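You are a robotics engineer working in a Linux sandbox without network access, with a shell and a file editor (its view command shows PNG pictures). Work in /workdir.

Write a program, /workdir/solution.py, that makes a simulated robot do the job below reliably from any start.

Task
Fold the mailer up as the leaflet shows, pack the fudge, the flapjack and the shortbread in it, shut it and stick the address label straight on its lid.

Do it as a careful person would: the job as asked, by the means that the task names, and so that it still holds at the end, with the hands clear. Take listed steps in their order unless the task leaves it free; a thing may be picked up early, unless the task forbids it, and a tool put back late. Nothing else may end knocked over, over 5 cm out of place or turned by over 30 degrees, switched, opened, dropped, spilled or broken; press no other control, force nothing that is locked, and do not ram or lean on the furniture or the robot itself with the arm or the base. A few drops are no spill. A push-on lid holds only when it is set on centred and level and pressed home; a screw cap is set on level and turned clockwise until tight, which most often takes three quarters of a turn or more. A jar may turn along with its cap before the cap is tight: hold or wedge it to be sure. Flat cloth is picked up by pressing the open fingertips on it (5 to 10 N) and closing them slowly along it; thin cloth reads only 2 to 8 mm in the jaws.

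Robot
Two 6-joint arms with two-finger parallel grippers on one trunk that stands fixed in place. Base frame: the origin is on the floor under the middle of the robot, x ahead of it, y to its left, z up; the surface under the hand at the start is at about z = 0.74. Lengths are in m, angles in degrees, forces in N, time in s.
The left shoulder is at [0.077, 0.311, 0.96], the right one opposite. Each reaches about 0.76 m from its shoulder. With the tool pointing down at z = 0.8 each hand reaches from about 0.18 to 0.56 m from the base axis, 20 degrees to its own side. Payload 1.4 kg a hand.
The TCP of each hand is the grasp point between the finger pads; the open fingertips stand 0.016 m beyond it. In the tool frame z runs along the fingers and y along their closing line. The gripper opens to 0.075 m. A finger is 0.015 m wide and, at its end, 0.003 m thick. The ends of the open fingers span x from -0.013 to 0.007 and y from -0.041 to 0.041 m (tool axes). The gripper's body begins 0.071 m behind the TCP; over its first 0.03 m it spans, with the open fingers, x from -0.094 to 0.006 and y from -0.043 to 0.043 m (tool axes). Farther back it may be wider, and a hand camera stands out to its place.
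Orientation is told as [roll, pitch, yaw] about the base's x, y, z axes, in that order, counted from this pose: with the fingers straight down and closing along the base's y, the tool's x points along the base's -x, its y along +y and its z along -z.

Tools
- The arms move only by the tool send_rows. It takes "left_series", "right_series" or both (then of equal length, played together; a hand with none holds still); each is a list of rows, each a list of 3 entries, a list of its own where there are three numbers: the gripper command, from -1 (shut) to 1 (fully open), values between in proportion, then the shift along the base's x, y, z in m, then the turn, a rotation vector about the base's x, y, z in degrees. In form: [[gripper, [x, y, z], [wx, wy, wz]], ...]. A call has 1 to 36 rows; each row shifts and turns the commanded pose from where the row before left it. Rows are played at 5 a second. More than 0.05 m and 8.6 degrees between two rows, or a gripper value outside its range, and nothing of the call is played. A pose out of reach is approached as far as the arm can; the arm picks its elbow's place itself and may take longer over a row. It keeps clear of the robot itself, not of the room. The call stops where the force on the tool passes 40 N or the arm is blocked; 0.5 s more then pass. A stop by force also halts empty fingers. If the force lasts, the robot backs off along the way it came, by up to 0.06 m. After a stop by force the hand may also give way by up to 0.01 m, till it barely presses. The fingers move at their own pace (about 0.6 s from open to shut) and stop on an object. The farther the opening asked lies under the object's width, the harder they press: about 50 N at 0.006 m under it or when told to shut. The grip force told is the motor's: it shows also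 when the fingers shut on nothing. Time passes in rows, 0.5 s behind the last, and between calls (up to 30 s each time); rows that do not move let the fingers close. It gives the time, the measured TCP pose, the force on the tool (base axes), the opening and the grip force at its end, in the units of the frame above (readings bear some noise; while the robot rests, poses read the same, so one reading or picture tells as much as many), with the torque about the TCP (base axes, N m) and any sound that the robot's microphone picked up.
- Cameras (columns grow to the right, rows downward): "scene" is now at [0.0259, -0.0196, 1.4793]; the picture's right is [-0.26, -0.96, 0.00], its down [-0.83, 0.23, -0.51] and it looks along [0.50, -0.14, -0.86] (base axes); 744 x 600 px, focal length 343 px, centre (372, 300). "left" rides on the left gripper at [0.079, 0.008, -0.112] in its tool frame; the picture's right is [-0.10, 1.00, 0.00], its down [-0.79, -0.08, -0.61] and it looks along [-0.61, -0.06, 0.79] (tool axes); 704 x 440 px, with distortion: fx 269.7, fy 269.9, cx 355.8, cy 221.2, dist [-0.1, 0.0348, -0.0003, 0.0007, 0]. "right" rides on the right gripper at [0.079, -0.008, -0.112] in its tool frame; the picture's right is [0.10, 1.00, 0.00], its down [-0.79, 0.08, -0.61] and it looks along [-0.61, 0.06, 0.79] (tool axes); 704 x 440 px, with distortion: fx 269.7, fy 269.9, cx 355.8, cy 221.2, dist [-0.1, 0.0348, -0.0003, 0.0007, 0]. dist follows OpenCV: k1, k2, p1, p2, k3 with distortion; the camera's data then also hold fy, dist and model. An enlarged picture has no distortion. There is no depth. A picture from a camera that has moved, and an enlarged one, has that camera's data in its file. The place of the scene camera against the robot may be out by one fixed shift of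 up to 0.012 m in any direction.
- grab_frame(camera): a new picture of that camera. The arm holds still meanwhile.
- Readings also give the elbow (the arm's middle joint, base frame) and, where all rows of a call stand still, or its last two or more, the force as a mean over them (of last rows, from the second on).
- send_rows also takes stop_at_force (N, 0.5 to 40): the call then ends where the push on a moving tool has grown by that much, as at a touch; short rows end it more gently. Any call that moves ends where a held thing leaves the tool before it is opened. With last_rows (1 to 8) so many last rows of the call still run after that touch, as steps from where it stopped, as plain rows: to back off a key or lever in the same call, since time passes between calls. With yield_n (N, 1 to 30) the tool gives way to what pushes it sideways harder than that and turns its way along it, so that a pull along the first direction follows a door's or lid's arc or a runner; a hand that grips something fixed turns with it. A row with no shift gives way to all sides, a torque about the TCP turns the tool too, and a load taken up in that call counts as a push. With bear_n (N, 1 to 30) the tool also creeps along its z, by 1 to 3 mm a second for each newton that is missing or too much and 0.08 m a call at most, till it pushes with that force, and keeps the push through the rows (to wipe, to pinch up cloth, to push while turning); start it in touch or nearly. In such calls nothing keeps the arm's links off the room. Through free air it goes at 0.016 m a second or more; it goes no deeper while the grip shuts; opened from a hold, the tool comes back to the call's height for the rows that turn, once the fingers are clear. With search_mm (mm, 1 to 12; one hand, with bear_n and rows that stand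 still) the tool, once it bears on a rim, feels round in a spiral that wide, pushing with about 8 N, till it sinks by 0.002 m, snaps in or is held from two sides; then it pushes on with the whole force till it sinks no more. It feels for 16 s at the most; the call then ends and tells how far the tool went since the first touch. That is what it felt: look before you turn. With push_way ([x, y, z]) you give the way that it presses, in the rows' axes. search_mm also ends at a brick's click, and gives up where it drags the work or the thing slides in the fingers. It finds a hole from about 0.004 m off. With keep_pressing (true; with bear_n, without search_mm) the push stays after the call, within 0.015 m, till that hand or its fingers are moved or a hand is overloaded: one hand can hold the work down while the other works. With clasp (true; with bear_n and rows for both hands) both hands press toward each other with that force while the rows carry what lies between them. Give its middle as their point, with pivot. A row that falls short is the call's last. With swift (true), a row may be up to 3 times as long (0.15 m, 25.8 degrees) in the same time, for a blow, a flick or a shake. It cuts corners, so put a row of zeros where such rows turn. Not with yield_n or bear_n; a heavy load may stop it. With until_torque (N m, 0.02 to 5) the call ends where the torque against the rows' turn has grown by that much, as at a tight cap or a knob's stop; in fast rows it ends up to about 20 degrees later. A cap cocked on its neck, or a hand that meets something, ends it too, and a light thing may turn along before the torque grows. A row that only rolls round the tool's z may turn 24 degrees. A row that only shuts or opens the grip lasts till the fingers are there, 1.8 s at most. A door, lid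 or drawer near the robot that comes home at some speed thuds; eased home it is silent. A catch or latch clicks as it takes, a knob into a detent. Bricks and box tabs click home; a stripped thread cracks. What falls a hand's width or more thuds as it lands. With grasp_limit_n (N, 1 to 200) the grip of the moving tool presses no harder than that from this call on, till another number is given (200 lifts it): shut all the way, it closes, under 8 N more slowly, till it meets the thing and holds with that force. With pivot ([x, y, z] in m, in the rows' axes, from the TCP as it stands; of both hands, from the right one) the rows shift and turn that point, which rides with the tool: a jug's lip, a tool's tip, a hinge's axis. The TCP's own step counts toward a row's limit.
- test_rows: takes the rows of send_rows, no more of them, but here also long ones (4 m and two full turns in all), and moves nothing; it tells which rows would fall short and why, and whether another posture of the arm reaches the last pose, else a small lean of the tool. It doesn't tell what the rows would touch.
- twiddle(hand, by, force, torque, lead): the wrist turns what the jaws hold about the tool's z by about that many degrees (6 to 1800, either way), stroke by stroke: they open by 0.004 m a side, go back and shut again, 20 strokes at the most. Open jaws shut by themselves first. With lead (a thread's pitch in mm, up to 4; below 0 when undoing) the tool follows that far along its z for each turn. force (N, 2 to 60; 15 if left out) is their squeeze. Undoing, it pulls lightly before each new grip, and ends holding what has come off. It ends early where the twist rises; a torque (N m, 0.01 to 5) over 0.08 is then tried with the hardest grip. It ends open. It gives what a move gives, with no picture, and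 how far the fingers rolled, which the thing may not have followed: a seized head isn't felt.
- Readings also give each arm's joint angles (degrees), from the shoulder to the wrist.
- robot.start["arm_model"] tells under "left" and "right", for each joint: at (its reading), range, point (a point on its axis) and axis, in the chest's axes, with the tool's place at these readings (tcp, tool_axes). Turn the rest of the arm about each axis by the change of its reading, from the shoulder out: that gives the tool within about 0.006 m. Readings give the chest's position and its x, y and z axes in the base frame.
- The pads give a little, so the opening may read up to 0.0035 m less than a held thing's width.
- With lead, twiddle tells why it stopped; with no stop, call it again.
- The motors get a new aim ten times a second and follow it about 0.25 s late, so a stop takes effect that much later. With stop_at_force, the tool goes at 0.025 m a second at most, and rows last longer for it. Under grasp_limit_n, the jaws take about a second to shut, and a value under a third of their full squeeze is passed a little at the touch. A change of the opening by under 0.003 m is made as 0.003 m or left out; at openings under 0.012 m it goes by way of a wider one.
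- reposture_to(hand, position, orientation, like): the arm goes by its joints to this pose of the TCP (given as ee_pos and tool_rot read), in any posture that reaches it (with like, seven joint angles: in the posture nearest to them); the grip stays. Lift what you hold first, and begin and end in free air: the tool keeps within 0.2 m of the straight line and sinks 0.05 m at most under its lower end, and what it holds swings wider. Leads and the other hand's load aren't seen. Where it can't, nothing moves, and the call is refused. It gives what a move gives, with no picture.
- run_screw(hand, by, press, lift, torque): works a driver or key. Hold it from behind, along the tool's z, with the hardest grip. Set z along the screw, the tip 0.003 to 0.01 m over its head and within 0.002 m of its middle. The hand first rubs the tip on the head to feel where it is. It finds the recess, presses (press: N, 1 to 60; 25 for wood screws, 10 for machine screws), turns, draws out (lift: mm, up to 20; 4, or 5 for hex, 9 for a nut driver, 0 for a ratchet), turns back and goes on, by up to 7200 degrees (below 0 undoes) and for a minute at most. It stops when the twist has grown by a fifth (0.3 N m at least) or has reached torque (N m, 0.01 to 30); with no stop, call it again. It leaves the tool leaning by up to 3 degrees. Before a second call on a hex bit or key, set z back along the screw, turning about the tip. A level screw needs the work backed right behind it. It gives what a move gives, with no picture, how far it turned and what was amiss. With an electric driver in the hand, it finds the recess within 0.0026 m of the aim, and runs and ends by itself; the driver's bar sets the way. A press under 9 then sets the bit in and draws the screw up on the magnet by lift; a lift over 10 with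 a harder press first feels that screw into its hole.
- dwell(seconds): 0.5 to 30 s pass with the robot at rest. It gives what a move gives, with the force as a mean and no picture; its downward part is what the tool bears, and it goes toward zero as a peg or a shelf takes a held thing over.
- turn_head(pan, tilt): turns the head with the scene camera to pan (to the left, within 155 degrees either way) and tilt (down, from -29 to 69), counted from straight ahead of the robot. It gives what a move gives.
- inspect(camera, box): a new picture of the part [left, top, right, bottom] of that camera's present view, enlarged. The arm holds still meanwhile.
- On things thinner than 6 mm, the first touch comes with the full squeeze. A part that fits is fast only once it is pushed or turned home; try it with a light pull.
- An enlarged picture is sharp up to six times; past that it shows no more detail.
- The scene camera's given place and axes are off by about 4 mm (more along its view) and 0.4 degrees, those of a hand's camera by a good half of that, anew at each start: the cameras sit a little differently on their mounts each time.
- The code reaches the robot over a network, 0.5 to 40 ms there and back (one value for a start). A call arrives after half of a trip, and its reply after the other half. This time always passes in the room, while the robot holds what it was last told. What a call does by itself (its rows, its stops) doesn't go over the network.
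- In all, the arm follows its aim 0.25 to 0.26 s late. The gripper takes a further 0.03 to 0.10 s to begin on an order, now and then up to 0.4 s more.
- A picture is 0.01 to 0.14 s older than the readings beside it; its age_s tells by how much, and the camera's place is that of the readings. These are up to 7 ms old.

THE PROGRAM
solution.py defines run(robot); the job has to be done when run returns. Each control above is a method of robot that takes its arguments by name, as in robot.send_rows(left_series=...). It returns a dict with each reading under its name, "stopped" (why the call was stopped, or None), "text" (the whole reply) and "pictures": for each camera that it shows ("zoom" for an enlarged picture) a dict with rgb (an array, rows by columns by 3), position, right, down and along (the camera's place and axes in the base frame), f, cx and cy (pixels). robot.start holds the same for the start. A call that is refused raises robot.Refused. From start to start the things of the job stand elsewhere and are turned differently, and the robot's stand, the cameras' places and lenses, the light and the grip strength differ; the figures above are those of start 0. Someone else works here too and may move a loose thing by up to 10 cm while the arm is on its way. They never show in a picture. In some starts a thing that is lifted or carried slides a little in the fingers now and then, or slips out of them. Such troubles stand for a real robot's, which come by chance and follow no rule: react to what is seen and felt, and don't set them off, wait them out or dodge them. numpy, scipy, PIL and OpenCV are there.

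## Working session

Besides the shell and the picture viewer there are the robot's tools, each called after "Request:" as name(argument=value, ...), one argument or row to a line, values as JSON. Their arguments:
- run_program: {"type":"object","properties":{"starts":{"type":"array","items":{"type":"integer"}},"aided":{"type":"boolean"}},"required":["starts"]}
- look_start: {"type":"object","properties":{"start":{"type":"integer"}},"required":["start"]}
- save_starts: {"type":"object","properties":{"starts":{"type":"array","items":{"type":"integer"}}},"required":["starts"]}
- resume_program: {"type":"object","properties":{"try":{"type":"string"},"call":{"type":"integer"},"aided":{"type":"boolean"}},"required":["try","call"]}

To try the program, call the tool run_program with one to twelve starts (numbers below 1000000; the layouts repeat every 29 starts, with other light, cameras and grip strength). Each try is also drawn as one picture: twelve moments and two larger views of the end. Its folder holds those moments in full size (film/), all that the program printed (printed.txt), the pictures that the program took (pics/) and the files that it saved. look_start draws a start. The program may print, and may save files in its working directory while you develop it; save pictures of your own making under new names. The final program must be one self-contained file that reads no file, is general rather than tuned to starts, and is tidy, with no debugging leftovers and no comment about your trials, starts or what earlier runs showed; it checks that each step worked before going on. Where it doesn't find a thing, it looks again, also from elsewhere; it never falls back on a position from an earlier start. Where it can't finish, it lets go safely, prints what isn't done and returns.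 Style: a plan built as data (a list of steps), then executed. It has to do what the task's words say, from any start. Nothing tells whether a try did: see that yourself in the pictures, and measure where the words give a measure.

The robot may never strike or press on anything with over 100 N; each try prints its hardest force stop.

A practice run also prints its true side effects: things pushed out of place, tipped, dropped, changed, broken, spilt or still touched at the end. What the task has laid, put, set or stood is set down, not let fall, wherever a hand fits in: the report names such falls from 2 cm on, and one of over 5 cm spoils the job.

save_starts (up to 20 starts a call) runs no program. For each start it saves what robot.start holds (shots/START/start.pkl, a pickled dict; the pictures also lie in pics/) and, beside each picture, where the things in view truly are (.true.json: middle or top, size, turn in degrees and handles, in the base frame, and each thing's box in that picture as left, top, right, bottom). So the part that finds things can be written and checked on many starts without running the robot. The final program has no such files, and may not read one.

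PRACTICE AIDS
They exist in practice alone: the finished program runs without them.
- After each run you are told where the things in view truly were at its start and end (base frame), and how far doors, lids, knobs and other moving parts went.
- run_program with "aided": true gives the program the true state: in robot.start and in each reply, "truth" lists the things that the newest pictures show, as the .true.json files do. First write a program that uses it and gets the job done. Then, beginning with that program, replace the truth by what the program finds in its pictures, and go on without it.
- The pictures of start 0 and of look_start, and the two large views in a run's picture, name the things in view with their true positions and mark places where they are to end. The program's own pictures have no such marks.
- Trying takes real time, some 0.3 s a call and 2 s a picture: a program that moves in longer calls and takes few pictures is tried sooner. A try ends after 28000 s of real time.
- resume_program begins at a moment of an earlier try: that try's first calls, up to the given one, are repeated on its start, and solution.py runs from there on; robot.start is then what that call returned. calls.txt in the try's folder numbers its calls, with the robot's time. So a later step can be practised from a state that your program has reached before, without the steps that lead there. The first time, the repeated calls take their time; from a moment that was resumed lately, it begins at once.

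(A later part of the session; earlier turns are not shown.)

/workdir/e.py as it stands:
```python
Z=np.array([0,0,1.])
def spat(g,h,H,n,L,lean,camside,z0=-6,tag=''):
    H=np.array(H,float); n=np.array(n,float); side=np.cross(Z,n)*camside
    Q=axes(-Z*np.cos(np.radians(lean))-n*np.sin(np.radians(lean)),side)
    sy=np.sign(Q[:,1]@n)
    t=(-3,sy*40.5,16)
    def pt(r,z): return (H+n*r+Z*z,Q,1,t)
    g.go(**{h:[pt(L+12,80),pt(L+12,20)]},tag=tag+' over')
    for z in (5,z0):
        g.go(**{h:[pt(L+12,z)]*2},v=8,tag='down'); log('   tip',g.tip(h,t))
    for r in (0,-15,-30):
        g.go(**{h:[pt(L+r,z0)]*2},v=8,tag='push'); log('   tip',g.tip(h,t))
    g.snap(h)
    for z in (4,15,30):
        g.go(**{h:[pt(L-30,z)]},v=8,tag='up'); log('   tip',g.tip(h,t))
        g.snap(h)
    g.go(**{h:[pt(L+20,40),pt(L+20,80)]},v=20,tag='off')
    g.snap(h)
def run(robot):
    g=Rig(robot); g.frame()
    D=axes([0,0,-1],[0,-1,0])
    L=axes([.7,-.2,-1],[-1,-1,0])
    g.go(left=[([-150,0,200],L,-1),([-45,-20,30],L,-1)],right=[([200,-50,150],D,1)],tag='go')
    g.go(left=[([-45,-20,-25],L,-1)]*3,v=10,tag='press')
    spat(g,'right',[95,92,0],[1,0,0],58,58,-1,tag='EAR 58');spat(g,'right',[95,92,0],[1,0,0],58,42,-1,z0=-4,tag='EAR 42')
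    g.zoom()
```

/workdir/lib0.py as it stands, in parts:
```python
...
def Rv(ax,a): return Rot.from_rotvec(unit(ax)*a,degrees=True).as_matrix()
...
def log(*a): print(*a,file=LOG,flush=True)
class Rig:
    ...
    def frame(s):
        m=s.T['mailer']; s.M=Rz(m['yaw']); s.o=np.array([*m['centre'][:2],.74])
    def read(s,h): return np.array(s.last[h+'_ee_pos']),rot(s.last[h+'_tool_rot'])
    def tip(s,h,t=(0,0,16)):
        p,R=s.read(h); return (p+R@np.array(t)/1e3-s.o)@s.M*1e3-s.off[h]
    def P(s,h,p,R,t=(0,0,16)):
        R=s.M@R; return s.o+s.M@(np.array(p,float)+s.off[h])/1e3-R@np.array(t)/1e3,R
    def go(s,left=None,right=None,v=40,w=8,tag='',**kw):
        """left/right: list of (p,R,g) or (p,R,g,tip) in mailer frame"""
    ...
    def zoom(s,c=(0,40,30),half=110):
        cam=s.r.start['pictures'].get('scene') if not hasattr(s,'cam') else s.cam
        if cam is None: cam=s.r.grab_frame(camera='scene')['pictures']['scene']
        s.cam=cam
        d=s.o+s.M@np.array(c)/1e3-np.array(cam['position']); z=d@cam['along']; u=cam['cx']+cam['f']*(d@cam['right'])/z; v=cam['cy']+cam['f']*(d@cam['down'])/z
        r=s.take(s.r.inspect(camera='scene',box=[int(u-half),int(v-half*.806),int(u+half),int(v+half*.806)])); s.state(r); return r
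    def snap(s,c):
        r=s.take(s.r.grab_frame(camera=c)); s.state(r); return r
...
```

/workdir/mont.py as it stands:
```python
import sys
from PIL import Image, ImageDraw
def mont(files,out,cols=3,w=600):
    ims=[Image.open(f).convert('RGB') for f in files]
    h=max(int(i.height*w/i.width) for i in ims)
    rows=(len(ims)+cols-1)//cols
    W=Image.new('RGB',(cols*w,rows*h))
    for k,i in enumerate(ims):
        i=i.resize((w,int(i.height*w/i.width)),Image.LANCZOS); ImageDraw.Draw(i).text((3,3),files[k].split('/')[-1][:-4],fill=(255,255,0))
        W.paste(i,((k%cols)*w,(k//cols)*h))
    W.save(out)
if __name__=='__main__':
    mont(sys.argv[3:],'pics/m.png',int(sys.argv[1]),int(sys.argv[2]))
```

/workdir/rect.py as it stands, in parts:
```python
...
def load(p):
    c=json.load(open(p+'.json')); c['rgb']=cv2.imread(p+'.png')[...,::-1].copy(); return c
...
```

View /workdir/pics/m.png

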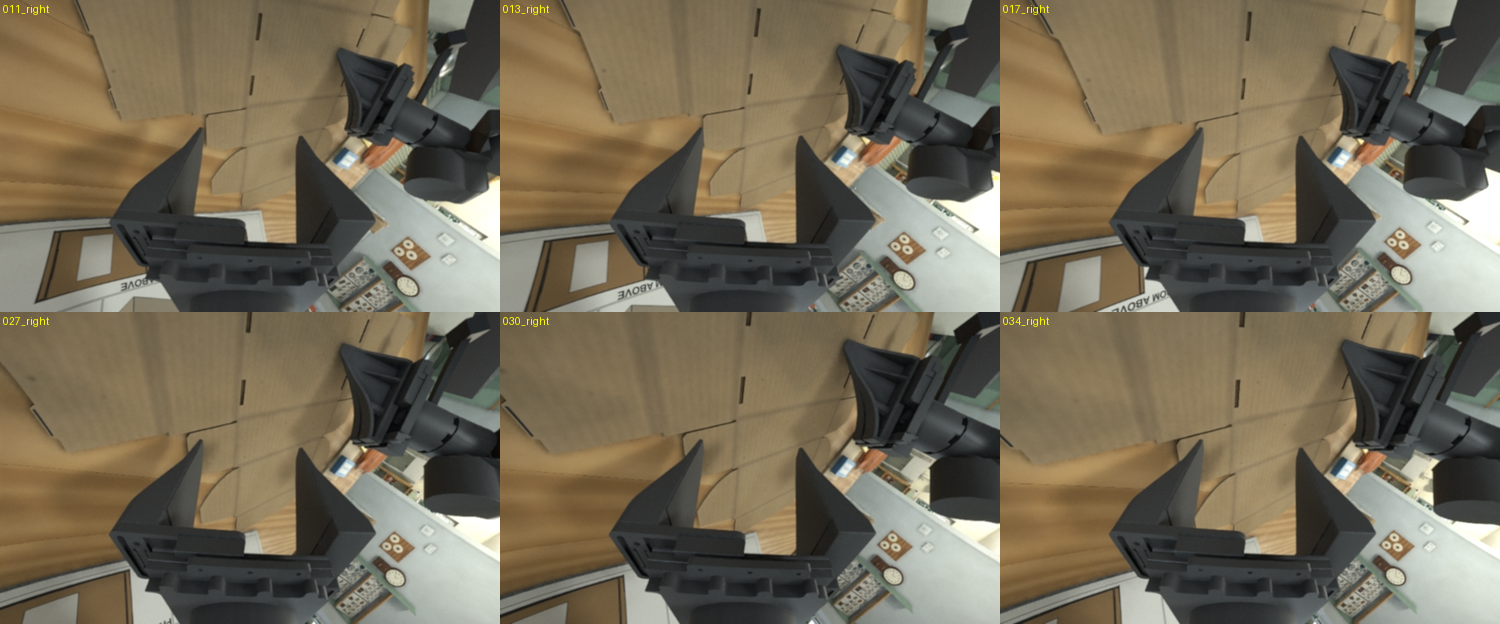

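```bash
cd /workdir; grep -o "row [0-9]*: [^;]*" runs/010_start6/log.txt | sed 's/row [0-9]*//' | sort | uniq -c; cat > kin.py <<'EOF'
import numpy as np
from scipy.spatial.transform import Rotation as Rot
def unit(v): v=np.array(v,float); return v/np.linalg.norm(v)
def axes(z,x):
    z=unit(z); x=np.array(x,float); x=unit(x-z*(x@z)); return np.c_[x,np.cross(z,x),z]
def Rz(a):
    c,s=np.cos(np.radians(a)),np.sin(np.radians(a)); return np.array([[c,-s,0],[s,c,0],[0,0,1]])
L1,L2,L3,L4,OFF=.264,.2522,.0739,.1661,.0447
FORE=np.degrees(np.arctan2(.0276,.2507))-(5.09-104.95)   # forearm dip = j2-j4+FORE
LIM=np.array([[-148,173],[-88,118],[2,175],[-88,88],[2,178],[-118,118]])
def ik(h,p,R):
    """closed form; returns joints (6), reach margin, points dict"""
    s=1 if h=='right' else -1
    c=p-R[:,2]*L4-R[:,0]*OFF
    b=np.array([.06,-.3*s,.96]); d=c-b; az=np.arctan2(d[1],d[0])
    f=np.array([np.cos(az),np.sin(az),0]); l=np.array([-f[1],f[0],0]); z=R[:,2]
    j6=np.arcsin(np.clip(z@l,-1,1)); u=unit(z-l*(z@l)); w=c-u*L3
    sh=b+.02*f; r=(w-sh)@f; zz=w[2]-sh[2]; D=np.hypot(r,zz)
    marg=L1+L2-D; Dc=min(D,L1+L2-1e-6)
    a=np.arctan2(zz,r)+np.arccos(np.clip((L1*L1+Dc*Dc-L2*L2)/(2*L1*Dc),-1,1))
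    e=sh+L1*(f*np.cos(a)+np.array([0,0,np.sin(a)])); j2=90-np.degrees(a)
    dip=np.degrees(np.arctan2(e[2]-w[2],(w-e)@f)); j4=j2+FORE-dip
    ud=np.degrees(np.arctan2(-u[2],u@f)); j5=ud-dip-(90-69.8-6.28)+.16
    k=np.cross(u,l)   # along j6 axis, forward when the tool is down
    x0=-k; y0=np.cross(z,x0); j7=np.degrees(np.arctan2(R[:,0]@y0,R[:,0]@x0))
    return np.array([s*np.degrees(az),j2,j4,j5,90-s*np.degrees(j6),s*j7]),marg,dict(sh=sh,e=e,w=w,c=c,k=k,u=u,l=l,f=f)
if __name__=='__main__':
    R0=np.diag([-1.,1,-1]); np.set_printoptions(precision=1,suppress=True)
    for h,p,r,j in (('left',[0.2597,0.4662,0.9554],[.9,.4,.1],[-33.8,5.1,104.9,69.8,91,-33.7]),('right',[0.2627,-0.4621,0.955],[-.9,.3,-.2],[-32.8,5.2,104.9,69.7,90.9,-32.7]),('right',[0.3507,-0.0003,1.1006],[79.0,52.5,-0.5],[21.7,10.9,116.5,-10.9,15.0,117.3]),('right',[0.352,-0.0011,1.0989],[79.6,-42.1,-0.1],[24.0,-1.1,117.4,-11.6,31.9,34.9])):
        print(ik(h,np.array(p),Rot.from_euler('xyz',r,degrees=True).as_matrix()@R0)[:2],j)
    D=axes([0,0,-1],[-1,0,0])
    for x in (.25,.35,.4,.45,.5):
        print(x,[ (y,ik('right',np.array([x,y,.756]),D)[0][[2,3]].round().tolist(),round(ik('right',np.array([x,y,.756]),D)[1]*1e3)) for y in (-.3,-.15,0,.1)])
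EOF
python3 kin.py
```

```text
     20 : joint 4 at its end (1 is at the shoulder)
(array([-33.7,   5.3, 105.1,  69.7,  91. , -33.6]), np.float64(0.154505638124599)) [-33.8, 5.1, 104.9, 69.8, 91, -33.7]
(array([-32.7,   5.3, 105. ,  69.6,  90.9, -32.5]), np.float64(0.15472676013868453)) [-32.8, 5.2, 104.9, 69.7, 90.9, -32.7]
(array([ 21.7,  11.1,  93.5, -10.8,  15. , 117.1]), np.float64(0.19338356472202695)) [21.7, 10.9, 116.5, -10.9, 15.0, 117.3]
(array([ 24. ,  -0.9,  92.8, -11.5,  31.9,  34.9]), np.float64(0.19585818510134578)) [24.0, -1.1, 117.4, -11.6, 31.9, 34.9]
0.25 [(-0.3, [66.0, 18.0], 299), (-0.15, [77.0, 22.0], 255), (0, [105.0, 35.0], 154), (0.1, [135.0, 50.0], 71)]
0.35 [(-0.3, [92.0, 29.0], 199), (-0.15, [101.0, 33.0], 168), (0, [129.0, 47.0], 85), (0.1, [170.0, 67.0], 13)]
0.4 [(-0.3, [107.0, 36.0], 150), (-0.15, [116.0, 40.0], 122), (0, [147.0, 55.0], 47), (0.1, [196.0, 80.0], -20)]
0.45 [(-0.3, [124.0, 44.0], 100), (-0.15, [134.0, 49.0], 75), (0, [178.0, 71.0], 7), (0.1, [196.0, 80.0], -56)]
0.5 [(-0.3, [145.0, 55.0], 50), (-0.15, [159.0, 61.0], 27), (0, [196.0, 80.0], -35), (0.1, [196.0, 80.0], -93)]
```

```bash
cd /workdir; sed -i 's/j4=j2+FORE-dip/j4=193.8-(90+j2-dip)/' kin.py
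cat > mock.py <<'EOF'
import sys,pickle,json,importlib,numpy as np,os
from scipy.spatial.transform import Rotation as Rot
from kin import ik,LIM
R0=np.diag([-1.,1,-1])
class Mock:
    def __init__(s,n):
        s.start=pickle.load(open(f'/workdir/shots/{n}/start.pkl','rb')); T={}
        for c in('scene','left','right'):
            for x in json.load(open(f'/workdir/shots/{n}/pics/000_{c}.true.json'))['things']: T[x['name']]=x
        s.start['truth']=list(T.values()); s.st=dict(s.start); s.n=0
        s.P={h:(np.array(s.st[h+'_ee_pos']),Rot.from_euler('xyz',s.st[h+'_tool_rot'],degrees=True).as_matrix()@R0) for h in('left','right')}
    def send_rows(s,left_series=None,right_series=None,**k):
        s.n+=1
        for h,rows in(('left',left_series),('right',right_series)):
            bad=set()
            for g,d,w in rows or []:
                p,R=s.P[h]; p=p+d; R=Rot.from_rotvec(w,degrees=True).as_matrix()@R; s.P[h]=p,R
                j,m,_=ik(h,p,R)
                if m<.008: bad.add('reach %d'%(round(m*100)*10))
                for i in range(6):
                    if j[i]<LIM[i,0]+3 or j[i]>LIM[i,1]-3: bad.add('j%d=%d'%(i+1,round(j[i]/5)*5))
                for q in([.079,0,-.112],[-.09,.04,-.08],[-.09,-.04,-.08],[0,.06,-.07],[0,-.06,-.07]):
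                    x=p+R@q
                    if x[0]<.185 and .82<x[2]<.93 and abs(x[1])<.42: bad.add('plate')
            if bad: print(s.n,h,sorted(bad))
            p,R=s.P[h]; s.st[h+'_ee_pos']=list(p); s.st[h+'_tool_rot']=list(Rot.from_matrix(R@R0).as_euler('xyz',degrees=True))
        s.st['text']=''; return dict(s.st)
    def grab_frame(s,**k): return dict(s.st)
    inspect=dwell=turn_head=grab_frame
if __name__=='__main__':
    os.makedirs('/tmp/mock',exist_ok=True); os.chdir('/tmp/mock'); sys.path.insert(0,'/workdir')
    import solution; solution.run(Mock(int(sys.argv[1])))
EOF
python3 - <<'EOF'
s=open('/workdir/e.py').read()
s=s[:s.index('def run')]+'''def run(robot):
    g=Rig(robot); g.frame()
    D=axes([0,0,-1],[0,-1,0])
    L=axes([-.15,0,-1],[.7,-1,0])
    g.go(right=[([150,0,200],L,-1),([40,-20,30],L,-1)],left=[([-200,-50,150],D,1)],tag='go')
    g.go(right=[([40,-20,-22],L,-1)]*3,v=10,tag='press')
    spat(g,'left',[-95,-92,0],[-1,0,0],58,58,1,tag='EAR 58');spat(g,'left',[-95,-92,0],[-1,0,0],58,42,1,z0=-4,tag='EAR 42')
    g.zoom()
'''
open('/workdir/e.py','w').write(s)
EOF
cat lib0.py e.py > solution.py; python3 mock.py 19
```

```text
(no output)
```

Request:
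run_program(
  starts=[19],
  aided=true,
)

```text
start 19: the program ran to its end; ended at 30 s after 33 calls; force stops 1, the hardest at 40 N; side effects: none; picture: runs/011_start19/film.png
truly, at the start (base frame, m): mailer middle [0.4, -0.084, 0.741], turned -85.0 degrees; fudge middle [0.374, 0.257, 0.756], turned -100.0 degrees; mailer inside top [0.404, -0.084, 0.743], turned -85.0 degrees; flapjack middle [0.46, 0.247, 0.756], turned -97.0 degrees; shortbread middle [0.547, 0.237, 0.756], turned -94.0 degrees; address label middle [0.432, -0.418, 0.815], turned -95.0 degrees; mailer right outer wall middle [0.412, -0.217, 0.741], turned to 0.0 degrees (shut 90.0, open 0.0); mailer right front ear middle [0.317, -0.215, 0.741], turned to -0.0 degrees (shut 90.0, open 0.0); orange t-shirt middle [0.371, 0.461, 0.751], its own corners (two of the hem, then the upper outer ends) [[0.49, 0.485, 0.753], [0.488, 0.42, 0.749], [0.402, 0.391, 0.749], [0.403, 0.534, 0.751]], the middle of its top edge [0.496, 0.464, 0.748], 27% lying open; mailer right wall top middle [0.416, -0.254, 0.741], turned to 0.0 degrees (shut 90.0, open 0.0); mailer right inner wall middle [0.42, -0.291, 0.741], turned to 0.0 degrees (shut 90.0, open 0.0); mailer front wall middle [0.304, -0.093, 0.741], turned to 0.0 degrees (shut 90.0, open 0.0); mailer right back ear middle [0.506, -0.197, 0.741], turned to 0.0 degrees (shut 90.0, open 0.0); mailer back wall middle [0.495, -0.075, 0.741], turned to -0.0 degrees (shut 90.0, open 0.0); label feeder middle [0.47, -0.422, 0.777], turned -95.0 degrees; mailer right lid wing middle [0.601, -0.178, 0.741], turned to 0.0 degrees (shut 90.0, open 0.0)
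truly, at the end (base frame, m): mailer middle [0.404, -0.106, 0.742], turned -80.0 degrees; fudge middle [0.374, 0.257, 0.756], turned -100.0 degrees; mailer inside top [0.408, -0.105, 0.743], turned -80.0 degrees; flapjack middle [0.46, 0.247, 0.756], turned -97.0 degrees; shortbread middle [0.547, 0.237, 0.756], turned -94.0 degrees; address label middle [0.432, -0.418, 0.815], turned -95.0 degrees; mailer front wall middle [0.31, -0.123, 0.742], turned to 0.0 degrees (shut 90.0, open 0.0); mailer right outer wall middle [0.427, -0.237, 0.742], turned to -0.0 degrees (shut 90.0, open 0.0); mailer back wall middle [0.499, -0.09, 0.742], turned to -0.0 degrees (shut 90.0, open 0.0); mailer right front ear middle [0.332, -0.243, 0.742], turned to 0.0 degrees (shut 90.0, open 0.0); mailer left front ear middle [0.29, -0.002, 0.742], turned to -0.0 degrees (shut 90.0, open 0.0); mailer left wall top middle [0.375, 0.062, 0.742], turned to 0.0 degrees (shut 90.0, open 0.0); mailer left inner wall middle [0.368, 0.099, 0.742], turned to 0.0 degrees (shut 90.0, open 0.0); mailer left outer wall middle [0.381, 0.025, 0.742], turned to -0.0 degrees (shut 90.0, open 0.0); mailer right wall top middle [0.434, -0.274, 0.742], turned to 0.0 degrees (shut 90.0, open 0.0); mailer right back ear middle [0.519, -0.211, 0.742], turned to 0.0 degrees (shut 90.0, open 0.0)
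truly, parts that move: mailer right outer wall turns from 90 (shut) to 0 (open) degrees: 0 at the start, 0 to 0 on the way, -0 at the end; mailer right front ear turns from 90 (shut) to 0 (open) degrees: -0 at the start, -0 to -0 on the way, 0 at the end; mailer right wall top turns from 90 (shut) to 0 (open) degrees: 0 at the start, 0 to 0 on the way, 0 at the end; mailer right inner wall turns from 90 (shut) to 0 (open) degrees: 0 at the start, 0 to 0 on the way, -0 at the end; mailer front wall turns from 90 (shut) to 0 (open) degrees: 0 at the start, 0 to 0 on the way, 0 at the end; mailer right back ear turns from 90 (shut) to 0 (open) degrees: 0 at the start, 0 to 0 on the way, 0 at the end; mailer back wall turns from 90 (shut) to 0 (open) degrees: -0 at the start, -0 to -0 on the way, -0 at the end; mailer right lid wing turns from 90 (shut) to 0 (open) degrees: 0 at the start, 0 to 0 on the way, 0 at the end
```

```bash
cd /workdir; d=$(ls -d runs/* | tail -1); grep -v -E "^off" $d/log.txt | cut -c1-130; python3 mont.py 3 500 $(ls $d/pics/*.png | tail -n +4 | sed -n '1p;2p;4p;6p;7p;9p')
```

```text
go t 4.0 | l [-202.6  -52.8  150.7] err [-2.7 -2.8  0.7] [-0.  -0.2 -0.2] F [-1.2 -1.7 -0.4] w 75.0 | r [ 39.3 -19.3  32.4] err [-
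press t 6.1 | r [ 38.1 -19.3   2.6] err [-1.8  0.7 24.6] [ 0.1  0.3 -0.1] F [ 1.4 -2.7 13.8] w 0.0
EAR 58 over t 8.6 | l [-142.2  -94.4   57.9] err [1.4 0.5 3.6] [0.3 0.1 0. ] F [0.5 1.1 5. ] w 75.0
down t 9.7 | l [-143.4  -95.8   41.4] err [ 0.2 -0.8  2.1] [-0.   0.1  0.1] F [ 0.3 -0.2  1.6] w 75.0
   tip [-164.9  -92.8    7.1]
down t 10.8 | l [-143.6  -97.9   35.2] err [-0.2 -2.8  6.7] [-0.6 -0.9 -0.3] F [-3.5 -1.9  6.7] w 74.8
   tip [-164.5  -95.2    0.5]
push t 12.0 | l [-138.5  -94.5   35.2] err [-7.1  0.5  6.7] [-1.7 -0.8  1.2] F [-6.4 -1.2  4.6] w 74.8
   tip [-159.5  -92.9    0.5]
push t 12.9 | l [-135.6  -93.    36.2] err [0. 0. 0.] [0. 0. 0.] F [ 0.3  1.2 -1.2] w 75.0 stops so far: 1, the hardest at 40 N st
   tip [-156.7  -91.9    1.5]
push t 14.6 | l [-100.9  -93.4   36.2] err [0.4 1.7 7.5] [-0.2 -1.6 -0.4] F [-4.8 -1.7  5.7] w 74.8 stops so far: 1, the hardest a
   tip [-121.3  -90.4    1.3]
   truth M [22.3  2.1  2. ] yaw -80.0 tilt 0
up t 15.6 | l [-101.3  -94.6   37. ] err [ 0.1  0.6 -1.5] [-0.6 -0.7 -0.1] F [-0.9  0.7 -2.1] w 75.0 stops so far: 1, the hardest 
   tip [-122.3  -91.9    2.4]
   truth M [22.3  2.1  2. ] yaw -80.0 tilt 0
up t 16.5 | l [-100.6  -94.4   47.8] err [ 0.9  0.7 -1.6] [-0.  -0.4 -0.3] F [-0.6  0.9 -2.3] w 75.0 stops so far: 1, the hardest 
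   tip [-121.8  -91.3   13.3]
   truth M [22.3  2.1  2. ] yaw -80.0 tilt 0
up t 17.4 | l [-100.3  -94.2   63.4] err [ 1.2  0.9 -1. ] [ 0.1 -0.5 -0.3] F [-0.3  0.8 -2.4] w 75.0 stops so far: 1, the hardest 
   tip [-121.4  -91.    28.9]
   truth M [22.3  2.1  2. ] yaw -80.0 tilt 0
   truth M [22.3  2.1  2. ] yaw -80.0 tilt 0
EAR 42 over t 20.3 | l [-133.4  -94.1   47.2] err [1.5 0.8 0.1] [ 0.7 -0.2 -0.1] F [-1.1 -0.1  3.6] w 75.0 stops so far: 1, the ha
down t 21.4 | l [-134.5  -94.    32.4] err [0.4 0.9 0.3] [ 0.5 -0.1 -0. ] F [0.5 1.  4.8] w 75.0 stops so far: 1, the hardest at 4
   tip [-164.6  -90.8    5.3]
down t 22.6 | l [-133.6  -94.7   28.1] err [1.3 0.2 5. ] [ 0.3 -0.2 -0.1] F [-4.1 -0.4  6.8] w 75.0 stops so far: 1, the hardest a
   tip [-163.6  -91.5    1. ]
push t 23.7 | l [-132.2  -94.    27.8] err [-9.1  1.   4.8] [-0.9  0.6  1.3] F [-10.1  -1.1  11.4] w 75.0 stops so far: 1, the har
   tip [-162.6  -92.1    1. ]
push t 24.8 | l [-130.   -92.7   26.4] err [-21.5   2.3   3.8] [-2.3  2.9  3. ] F [-18.5  -1.2  18.6] w 75.0 stops so far: 1, the 
   tip [-161.6  -92.4    0.8]
push t 25.9 | l [-127.4  -91.9   25.2] err [-33.3   3.1   3.1] [-3.1  5.6  4.2] F [-21.4   1.7  24. ] w 75.0 stops so far: 1, the 
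   tip [-160.1  -92.5    1.1]
   truth M [22.3  2.1  2. ] yaw -80.0 tilt 0
up t 26.8 | l [-127.4  -91.8   25.5] err [-33.2   3.1  -4.6] [-2.8  6.   4.2] F [-19.1   2.1  15.9] w 75.0 stops so far: 1, the ha
   tip [-160.3  -92.4    1.6]
   truth M [22.3  2.1  2. ] yaw -80.0 tilt 0
up t 27.8 | l [-96.9 -96.7  38.2] err [-3.6 -1.8 -3.6] [0.2 1.7 0.2] F [ 0.8 -0.5  0.9] w 75.0 stops so far: 1, the hardest at 40 
   tip [-127.8  -93.8   12. ]
   truth M [22.3  2.1  2. ] yaw -80.0 tilt 0
up t 28.7 | l [-93.8 -95.1  52.9] err [-0.8 -0.2 -4.1] [0.4 0.5 0. ] F [-0.  -0.2 -1.9] w 75.0 stops so far: 1, the hardest at 40 
   tip [-124.1  -91.9   26.1]
   truth M [22.3  2.1  2. ] yaw -80.0 tilt 0
   truth M [22.3  2.1  2. ] yaw -80.0 tilt 0
   truth M [22.3  2.1  2. ] yaw -80.0 tilt 0
```

View /workdir/pics/m.png

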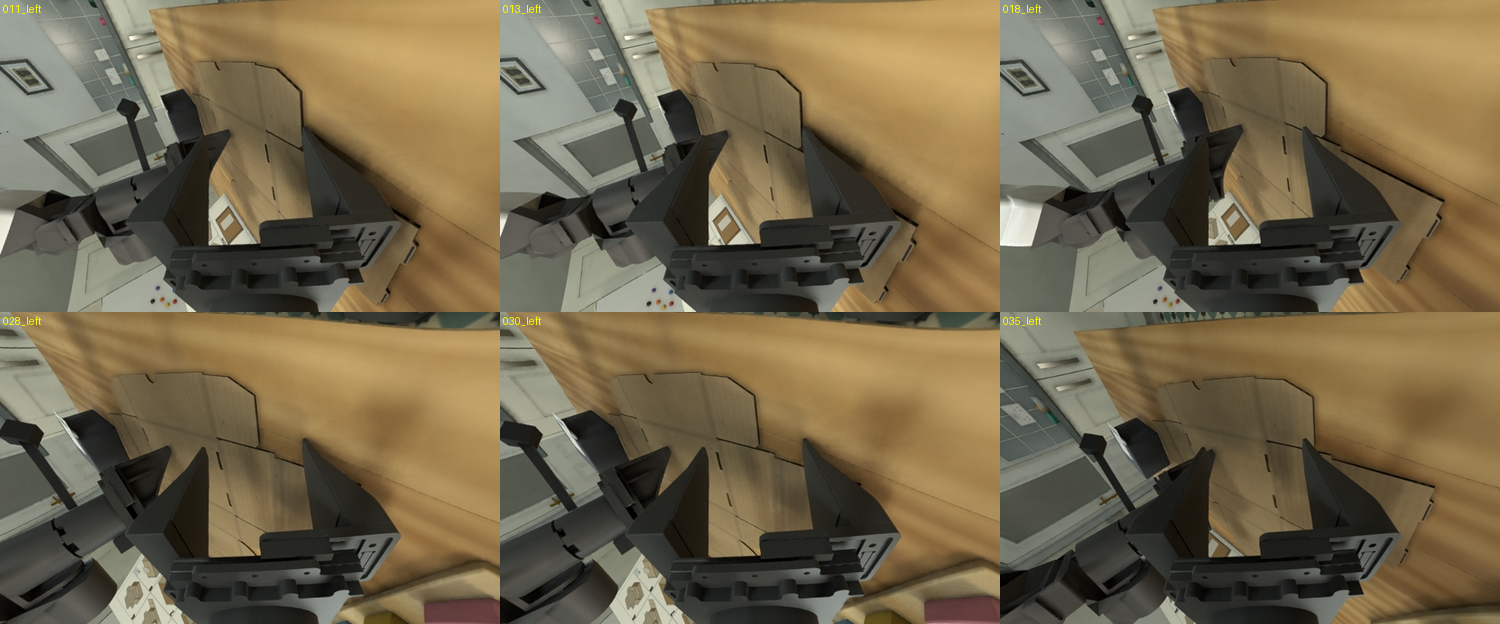

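```bash
cd /workdir
cat > e.py <<'EOF'
Z=np.array([0,0,1.])
def roll(g,h,H,n,L,xdir,t,push,tops,lean=4,follow=1.,tag='',grip=-1):
    H=np.array(H,float); n=np.array(n,float); ax=np.cross(n,Z)
    Q=axes(-Z,xdir)
    def pt(r,a,dz=0,l=lean): return (H+n*r*np.cos(np.radians(a))+Z*(r*np.sin(np.radians(a))+dz),Rv(ax,a*follow-l)@Q,grip,t)
    g.go(**{h:[pt(L+8,0,80,0),pt(L+8,0,15,0)]},tag=tag+' over')
    g.go(**{h:[pt(L+8,0,-8,0)]*2},v=8,tag='down'); z0=g.tip(h,t)[2]; log('   tip',g.tip(h,t))
    g.go(**{h:[pt(L+8,0,z0-2,0),pt(L-push,0,z0-2),pt(L-push,0,z0-2)]},v=8,tag='push'); log('   tip',g.tip(h,t))
    for a in tops:
        g.go(**{h:[pt(L-push,a,z0+5)]},v=8,w=5,tag='arc'); log('   tip',g.tip(h,t))
        g.snap(h)
    g.go(**{h:[pt(L+20,a,2),pt(L+20,a,60)]},v=20,tag='off')
    g.snap(h)
def run(robot):
    g=Rig(robot); g.frame()
    D=axes([0,0,-1],[0,-1,0])
    L=axes([-.25,0,-1],[.7,-1,0])
    g.go(right=[([150,0,200],L,-1),([70,-10,30],L,-1)],left=[([-200,-50,150],D,-1)],tag='go')
    g.go(right=[([70,-10,-30],L,-1)]*3,v=10,tag='press')
    roll(g,'left',[-95,-92,0],[-1,0,0],58,[0,-1,0],(-3,-3,16),25,(10,20,30,40),follow=.5,tag='EAR')
    g.zoom()
    g.frame()
    roll(g,'left',[-60,-61,0],[0,-1,0],69,[-1,0,0],(-3,3,16),28,(10,20,30,40),follow=.5,tag='FRONT')
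    g.zoom()
EOF
cat lib0.py e.py > solution.py; python3 mock.py 19
```

```text
(no output)
```

Request:
run_program(
  starts=[19],
  aided=true,
)

```text
start 19: the program ran to its end; ended at 28 s after 30 calls; force stops 0; side effects: bakes box is still touched; picture: runs/012_start19/film.png
truly, at the start (base frame, m): mailer middle [0.4, -0.084, 0.741], turned -85.0 degrees; fudge middle [0.374, 0.257, 0.756], turned -100.0 degrees; mailer inside top [0.404, -0.084, 0.743], turned -85.0 degrees; flapjack middle [0.46, 0.247, 0.756], turned -97.0 degrees; shortbread middle [0.547, 0.237, 0.756], turned -94.0 degrees; address label middle [0.432, -0.418, 0.815], turned -95.0 degrees; mailer right outer wall middle [0.412, -0.217, 0.741], turned to 0.0 degrees (shut 90.0, open 0.0); mailer right front ear middle [0.317, -0.215, 0.741], turned to -0.0 degrees (shut 90.0, open 0.0); orange t-shirt middle [0.371, 0.461, 0.751], its own corners (two of the hem, then the upper outer ends) [[0.49, 0.485, 0.753], [0.488, 0.42, 0.749], [0.402, 0.391, 0.749], [0.403, 0.534, 0.751]], the middle of its top edge [0.496, 0.464, 0.748], 27% lying open; mailer right wall top middle [0.416, -0.254, 0.741], turned to 0.0 degrees (shut 90.0, open 0.0); mailer right inner wall middle [0.42, -0.291, 0.741], turned to 0.0 degrees (shut 90.0, open 0.0); mailer front wall middle [0.304, -0.093, 0.741], turned to 0.0 degrees (shut 90.0, open 0.0); mailer right back ear middle [0.506, -0.197, 0.741], turned to 0.0 degrees (shut 90.0, open 0.0); mailer back wall middle [0.495, -0.075, 0.741], turned to -0.0 degrees (shut 90.0, open 0.0); label feeder middle [0.47, -0.422, 0.777], turned -95.0 degrees; mailer right lid wing middle [0.601, -0.178, 0.741], turned to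 0.0 degrees (shut 90.0, open 0.0)
truly, at the end (base frame, m): mailer middle [0.406, -0.083, 0.741], turned -87.0 degrees; fudge middle [0.374, 0.257, 0.756], turned -100.0 degrees; mailer inside top [0.41, -0.083, 0.743], turned -87.0 degrees; flapjack middle [0.46, 0.247, 0.756], turned -97.0 degrees; address label middle [0.432, -0.418, 0.815], turned -95.0 degrees; mailer right outer wall middle [0.412, -0.216, 0.742], turned to 0.0 degrees (shut 90.0, open 0.0); mailer right wall top middle [0.414, -0.254, 0.742], turned to -0.0 degrees (shut 90.0, open 0.0); mailer right front ear middle [0.317, -0.21, 0.742], turned to 0.0 degrees (shut 90.0, open 0.0); mailer right back ear middle [0.506, -0.201, 0.742], turned to 0.0 degrees (shut 90.0, open 0.0); mailer front wall middle [0.31, -0.088, 0.742], turned to 0.5 degrees (shut 90.0, open 0.0); mailer back wall middle [0.502, -0.079, 0.741], turned to 0.0 degrees (shut 90.0, open 0.0); mailer right inner wall middle [0.415, -0.291, 0.742], turned to -0.0 degrees (shut 90.0, open 0.0); mailer left front ear middle [0.306, 0.035, 0.746], turned to 7.9 degrees (shut 90.0, open 0.0); mailer left outer wall middle [0.4, 0.05, 0.742], turned to 0.0 degrees (shut 90.0, open 0.0); mailer right lid wing middle [0.602, -0.187, 0.742], turned to 0.0 degrees (shut 90.0, open 0.0); mailer lid middle [0.596, -0.075, 0.742], turned to -0.0 degrees (shut 90.0, open 0.0)
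truly, parts that move: mailer right outer wall turns from 90 (shut) to 0 (open) degrees: 0 at the start, 0 to 0 on the way, 0 at the end; mailer right front ear turns from 90 (shut) to 0 (open) degrees: -0 at the start, -0 to -0 on the way, 0 at the end; mailer right wall top turns from 90 (shut) to 0 (open) degrees: 0 at the start, 0 to 0 on the way, -0 at the end; mailer right inner wall turns from 90 (shut) to 0 (open) degrees: 0 at the start, 0 to 0 on the way, -0 at the end; mailer front wall turns from 90 (shut) to 0 (open) degrees: 0 at the start, 0 to 0.5 on the way, 0.5 at the end; mailer right back ear turns from 90 (shut) to 0 (open) degrees: 0 at the start, 0 to 0 on the way, 0 at the end; mailer back wall turns from 90 (shut) to 0 (open) degrees: -0 at the start, -0 to -0 on the way, 0 at the end; mailer right lid wing turns from 90 (shut) to 0 (open) degrees: 0 at the start, 0 to 0 on the way, 0 at the end
```

```bash
cd /workdir; d=$(ls -d runs/* | tail -1); grep -v -E "^off|over" $d/log.txt | cut -c1-130; python3 mont.py 3 500 $(ls $d/pics/*.png | tail -n +4 | sed -n '1p;3p;4p;7p;10p;12p')
```

```text
go t 3.8 | l [-203.2  -52.6  150.9] err [-3.3 -2.6  0.9] [-0.2 -0.3  0.1] F [-1.  -1.6 -0.3] w 0.0 | r [71.  -8.9 32. ] err [1. 1.
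press t 6.1 | r [69.6 -8.6  2.4] err [-0.4  1.4 32.4] [ 0.2  0.2 -0.4] F [ 2.  -4.9 18.4] w 0.0
down t 8.9 | l [-163.9  -96.1    0.8] err [ 0.  -1.1  8.8] [-0.1 -0.4  0. ] F [-1.9 -1.5  6.3] w 0.0
   tip [-160.9  -93.1    0.8]
push t 10.7 | l [-149.   -97.6    1.5] err [-17.1  -2.5   2.9] [-0.3  3.4 -0. ] F [-5.7 -0.1  4.2] w 0.0
   tip [-146.   -94.6    1.5]
arc t 11.6 | l [-149.2  -97.7    9.8] err [-17.7  -2.7  -1.9] [-0.2  3.7 -0.2] F [-8.5 -3.9  1.7] w 0.0
   tip [-146.2  -94.7    9.5]
   truth M [0. 0. 1.] yaw -85.0 tilt 0 lfe=7.5
arc t 12.5 | l [-147.9  -97.4   16.7] err [-17.8  -2.3  -0.8] [-0.4  3.9 -0.1] F [-3.6 -0.7  1.6] w 0.0
   tip [-144.9  -94.4   16.2]
   truth M [0. 0. 1.] yaw -85.0 tilt 0 lfe=14.4
arc t 13.2 | l [-146.4  -98.    23.8] err [-18.9  -2.9   0.7] [-0.4  3.7 -0.3] F [-6.3 -0.9 -2. ] w 0.0
   tip [-143.5  -95.    23. ]
   truth M [0. 0. 1.] yaw -85.0 tilt 0 lfe=20.9
arc t 14.0 | l [-143.8  -98.2   30.8] err [-19.5  -3.    2.6] [-0.8  4.2 -0.5] F [-11.2  -6.3   1.8] w 0.0
   tip [-141.   -95.2   29.7]
   truth M [0. 0. 1.] yaw -84.0 tilt 0 lfe=28.6
   truth M [0. 0. 1.] yaw -84.0 tilt 0 lfe=7.9
   truth M [0. 0. 1.] yaw -84.0 tilt 0 lfe=7.9
down t 20.5 | l [ -60.6 -140.5    4. ] err [ 2.3  0.4 12. ] [ 0.3 -0.3  0.4] F [0.5 0.2 7.1] w 0.0
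   tip [ -57.7 -137.5    4. ]
push t 22.6 | l [ -64.8 -128.     4.4] err [ -1.6 -21.9   2.6] [-3.8  0.5  0. ] F [-0.5 -3.8  2.1] w 0.0
   tip [ -61.8 -125.     4.4]
arc t 23.5 | l [ -69.2 -119.4   13.2] err [ -5.8 -14.3  -3. ] [-2.6  1.3  0.2] F [-3.6 -3.1 -0.7] w 0.0
   tip [ -66.2 -116.4   13. ]
   truth M [-0.4  6.1  1. ] yaw -87.0 tilt 0 lfe=7.9
arc t 24.4 | l [ -61.1 -104.9   24.3] err [ 1.9 -2.4  0.9] [ 0.3 -0.1 -0.1] F [-11.   -5.3   1.5] w 0.0
   tip [ -58.1 -101.9   24. ]
   truth M [-0.4  6.1  1. ] yaw -87.0 tilt 0 lfe=7.9
arc t 25.2 | l [ -61.6 -101.7   26. ] err [0. 0. 0.] [0. 0. 0.] F [-4.  -1.4  0.1] w 0.0 left hand out of reach, approached as far
   tip [-58.6 -98.8  25.7]
   truth M [-0.4  6.1  1. ] yaw -87.0 tilt 0 lfe=7.9
arc t 25.9 | l [ -61.5 -101.6   26. ] err [0. 0. 0.] [0. 0. 0.] F [-2.4 -2.5  0. ] w 0.0 left hand out of reach, approached as far
   tip [-58.5 -98.7  25.7]
   truth M [-0.4  6.1  1. ] yaw -87.0 tilt 0 lfe=7.9
   truth M [-0.4  6.1  1. ] yaw -87.0 tilt 0 lfe=7.9
   truth M [-0.4  6.1  1. ] yaw -87.0 tilt 0 lfe=7.9
```

View /workdir/pics/m.png

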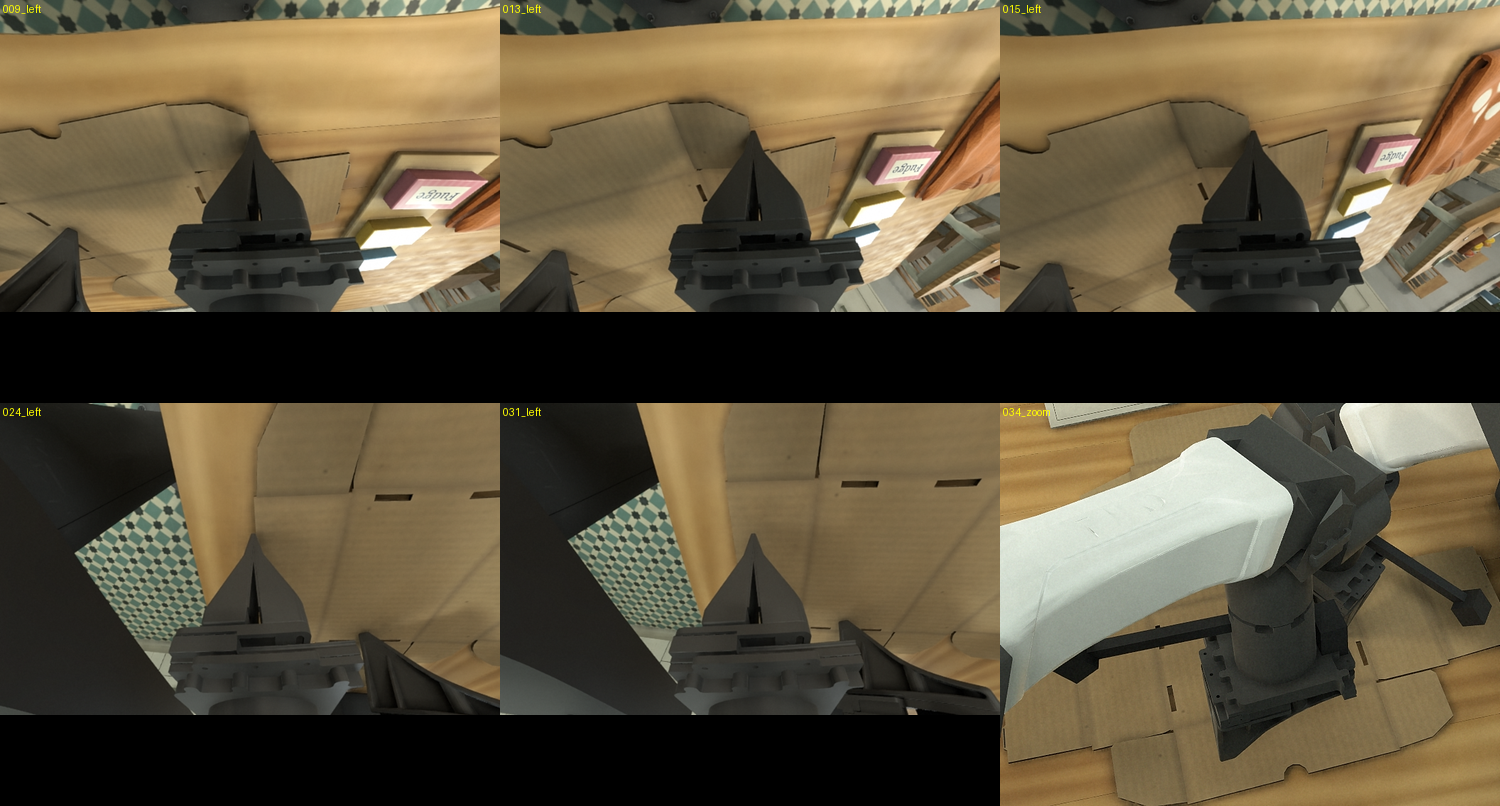

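```bash
cd /workdir
python3 -c "
import cv2,numpy as np
from rect import *
fs=['runs/002_start0/pics/005_zoom','runs/005_start18/pics/003_zoom','runs/009_start7/pics/023_zoom','runs/012_start19/pics/013_left','shots/16/pics/000_scene','shots/1/pics/000_right']
out=[]
for f in fs:
    im=cv2.GaussianBlur(load(f)['rgb'].astype(np.float32),(0,0),1.2)+4
    L=np.log(im); b=L[...,0]-L[...,2]; a=L[...,0]-L[...,1]
    v=np.clip((b-.2)/1.0,0,1)*255
    out.append(cv2.resize(cv2.applyColorMap(v.astype(np.uint8),cv2.COLORMAP_TURBO),(500,400),interpolation=cv2.INTER_AREA))
cv2.imwrite('pics/m.png',np.vstack([np.hstack(out[:3]),np.hstack(out[3:])]))"
```

```text
(no output)
```

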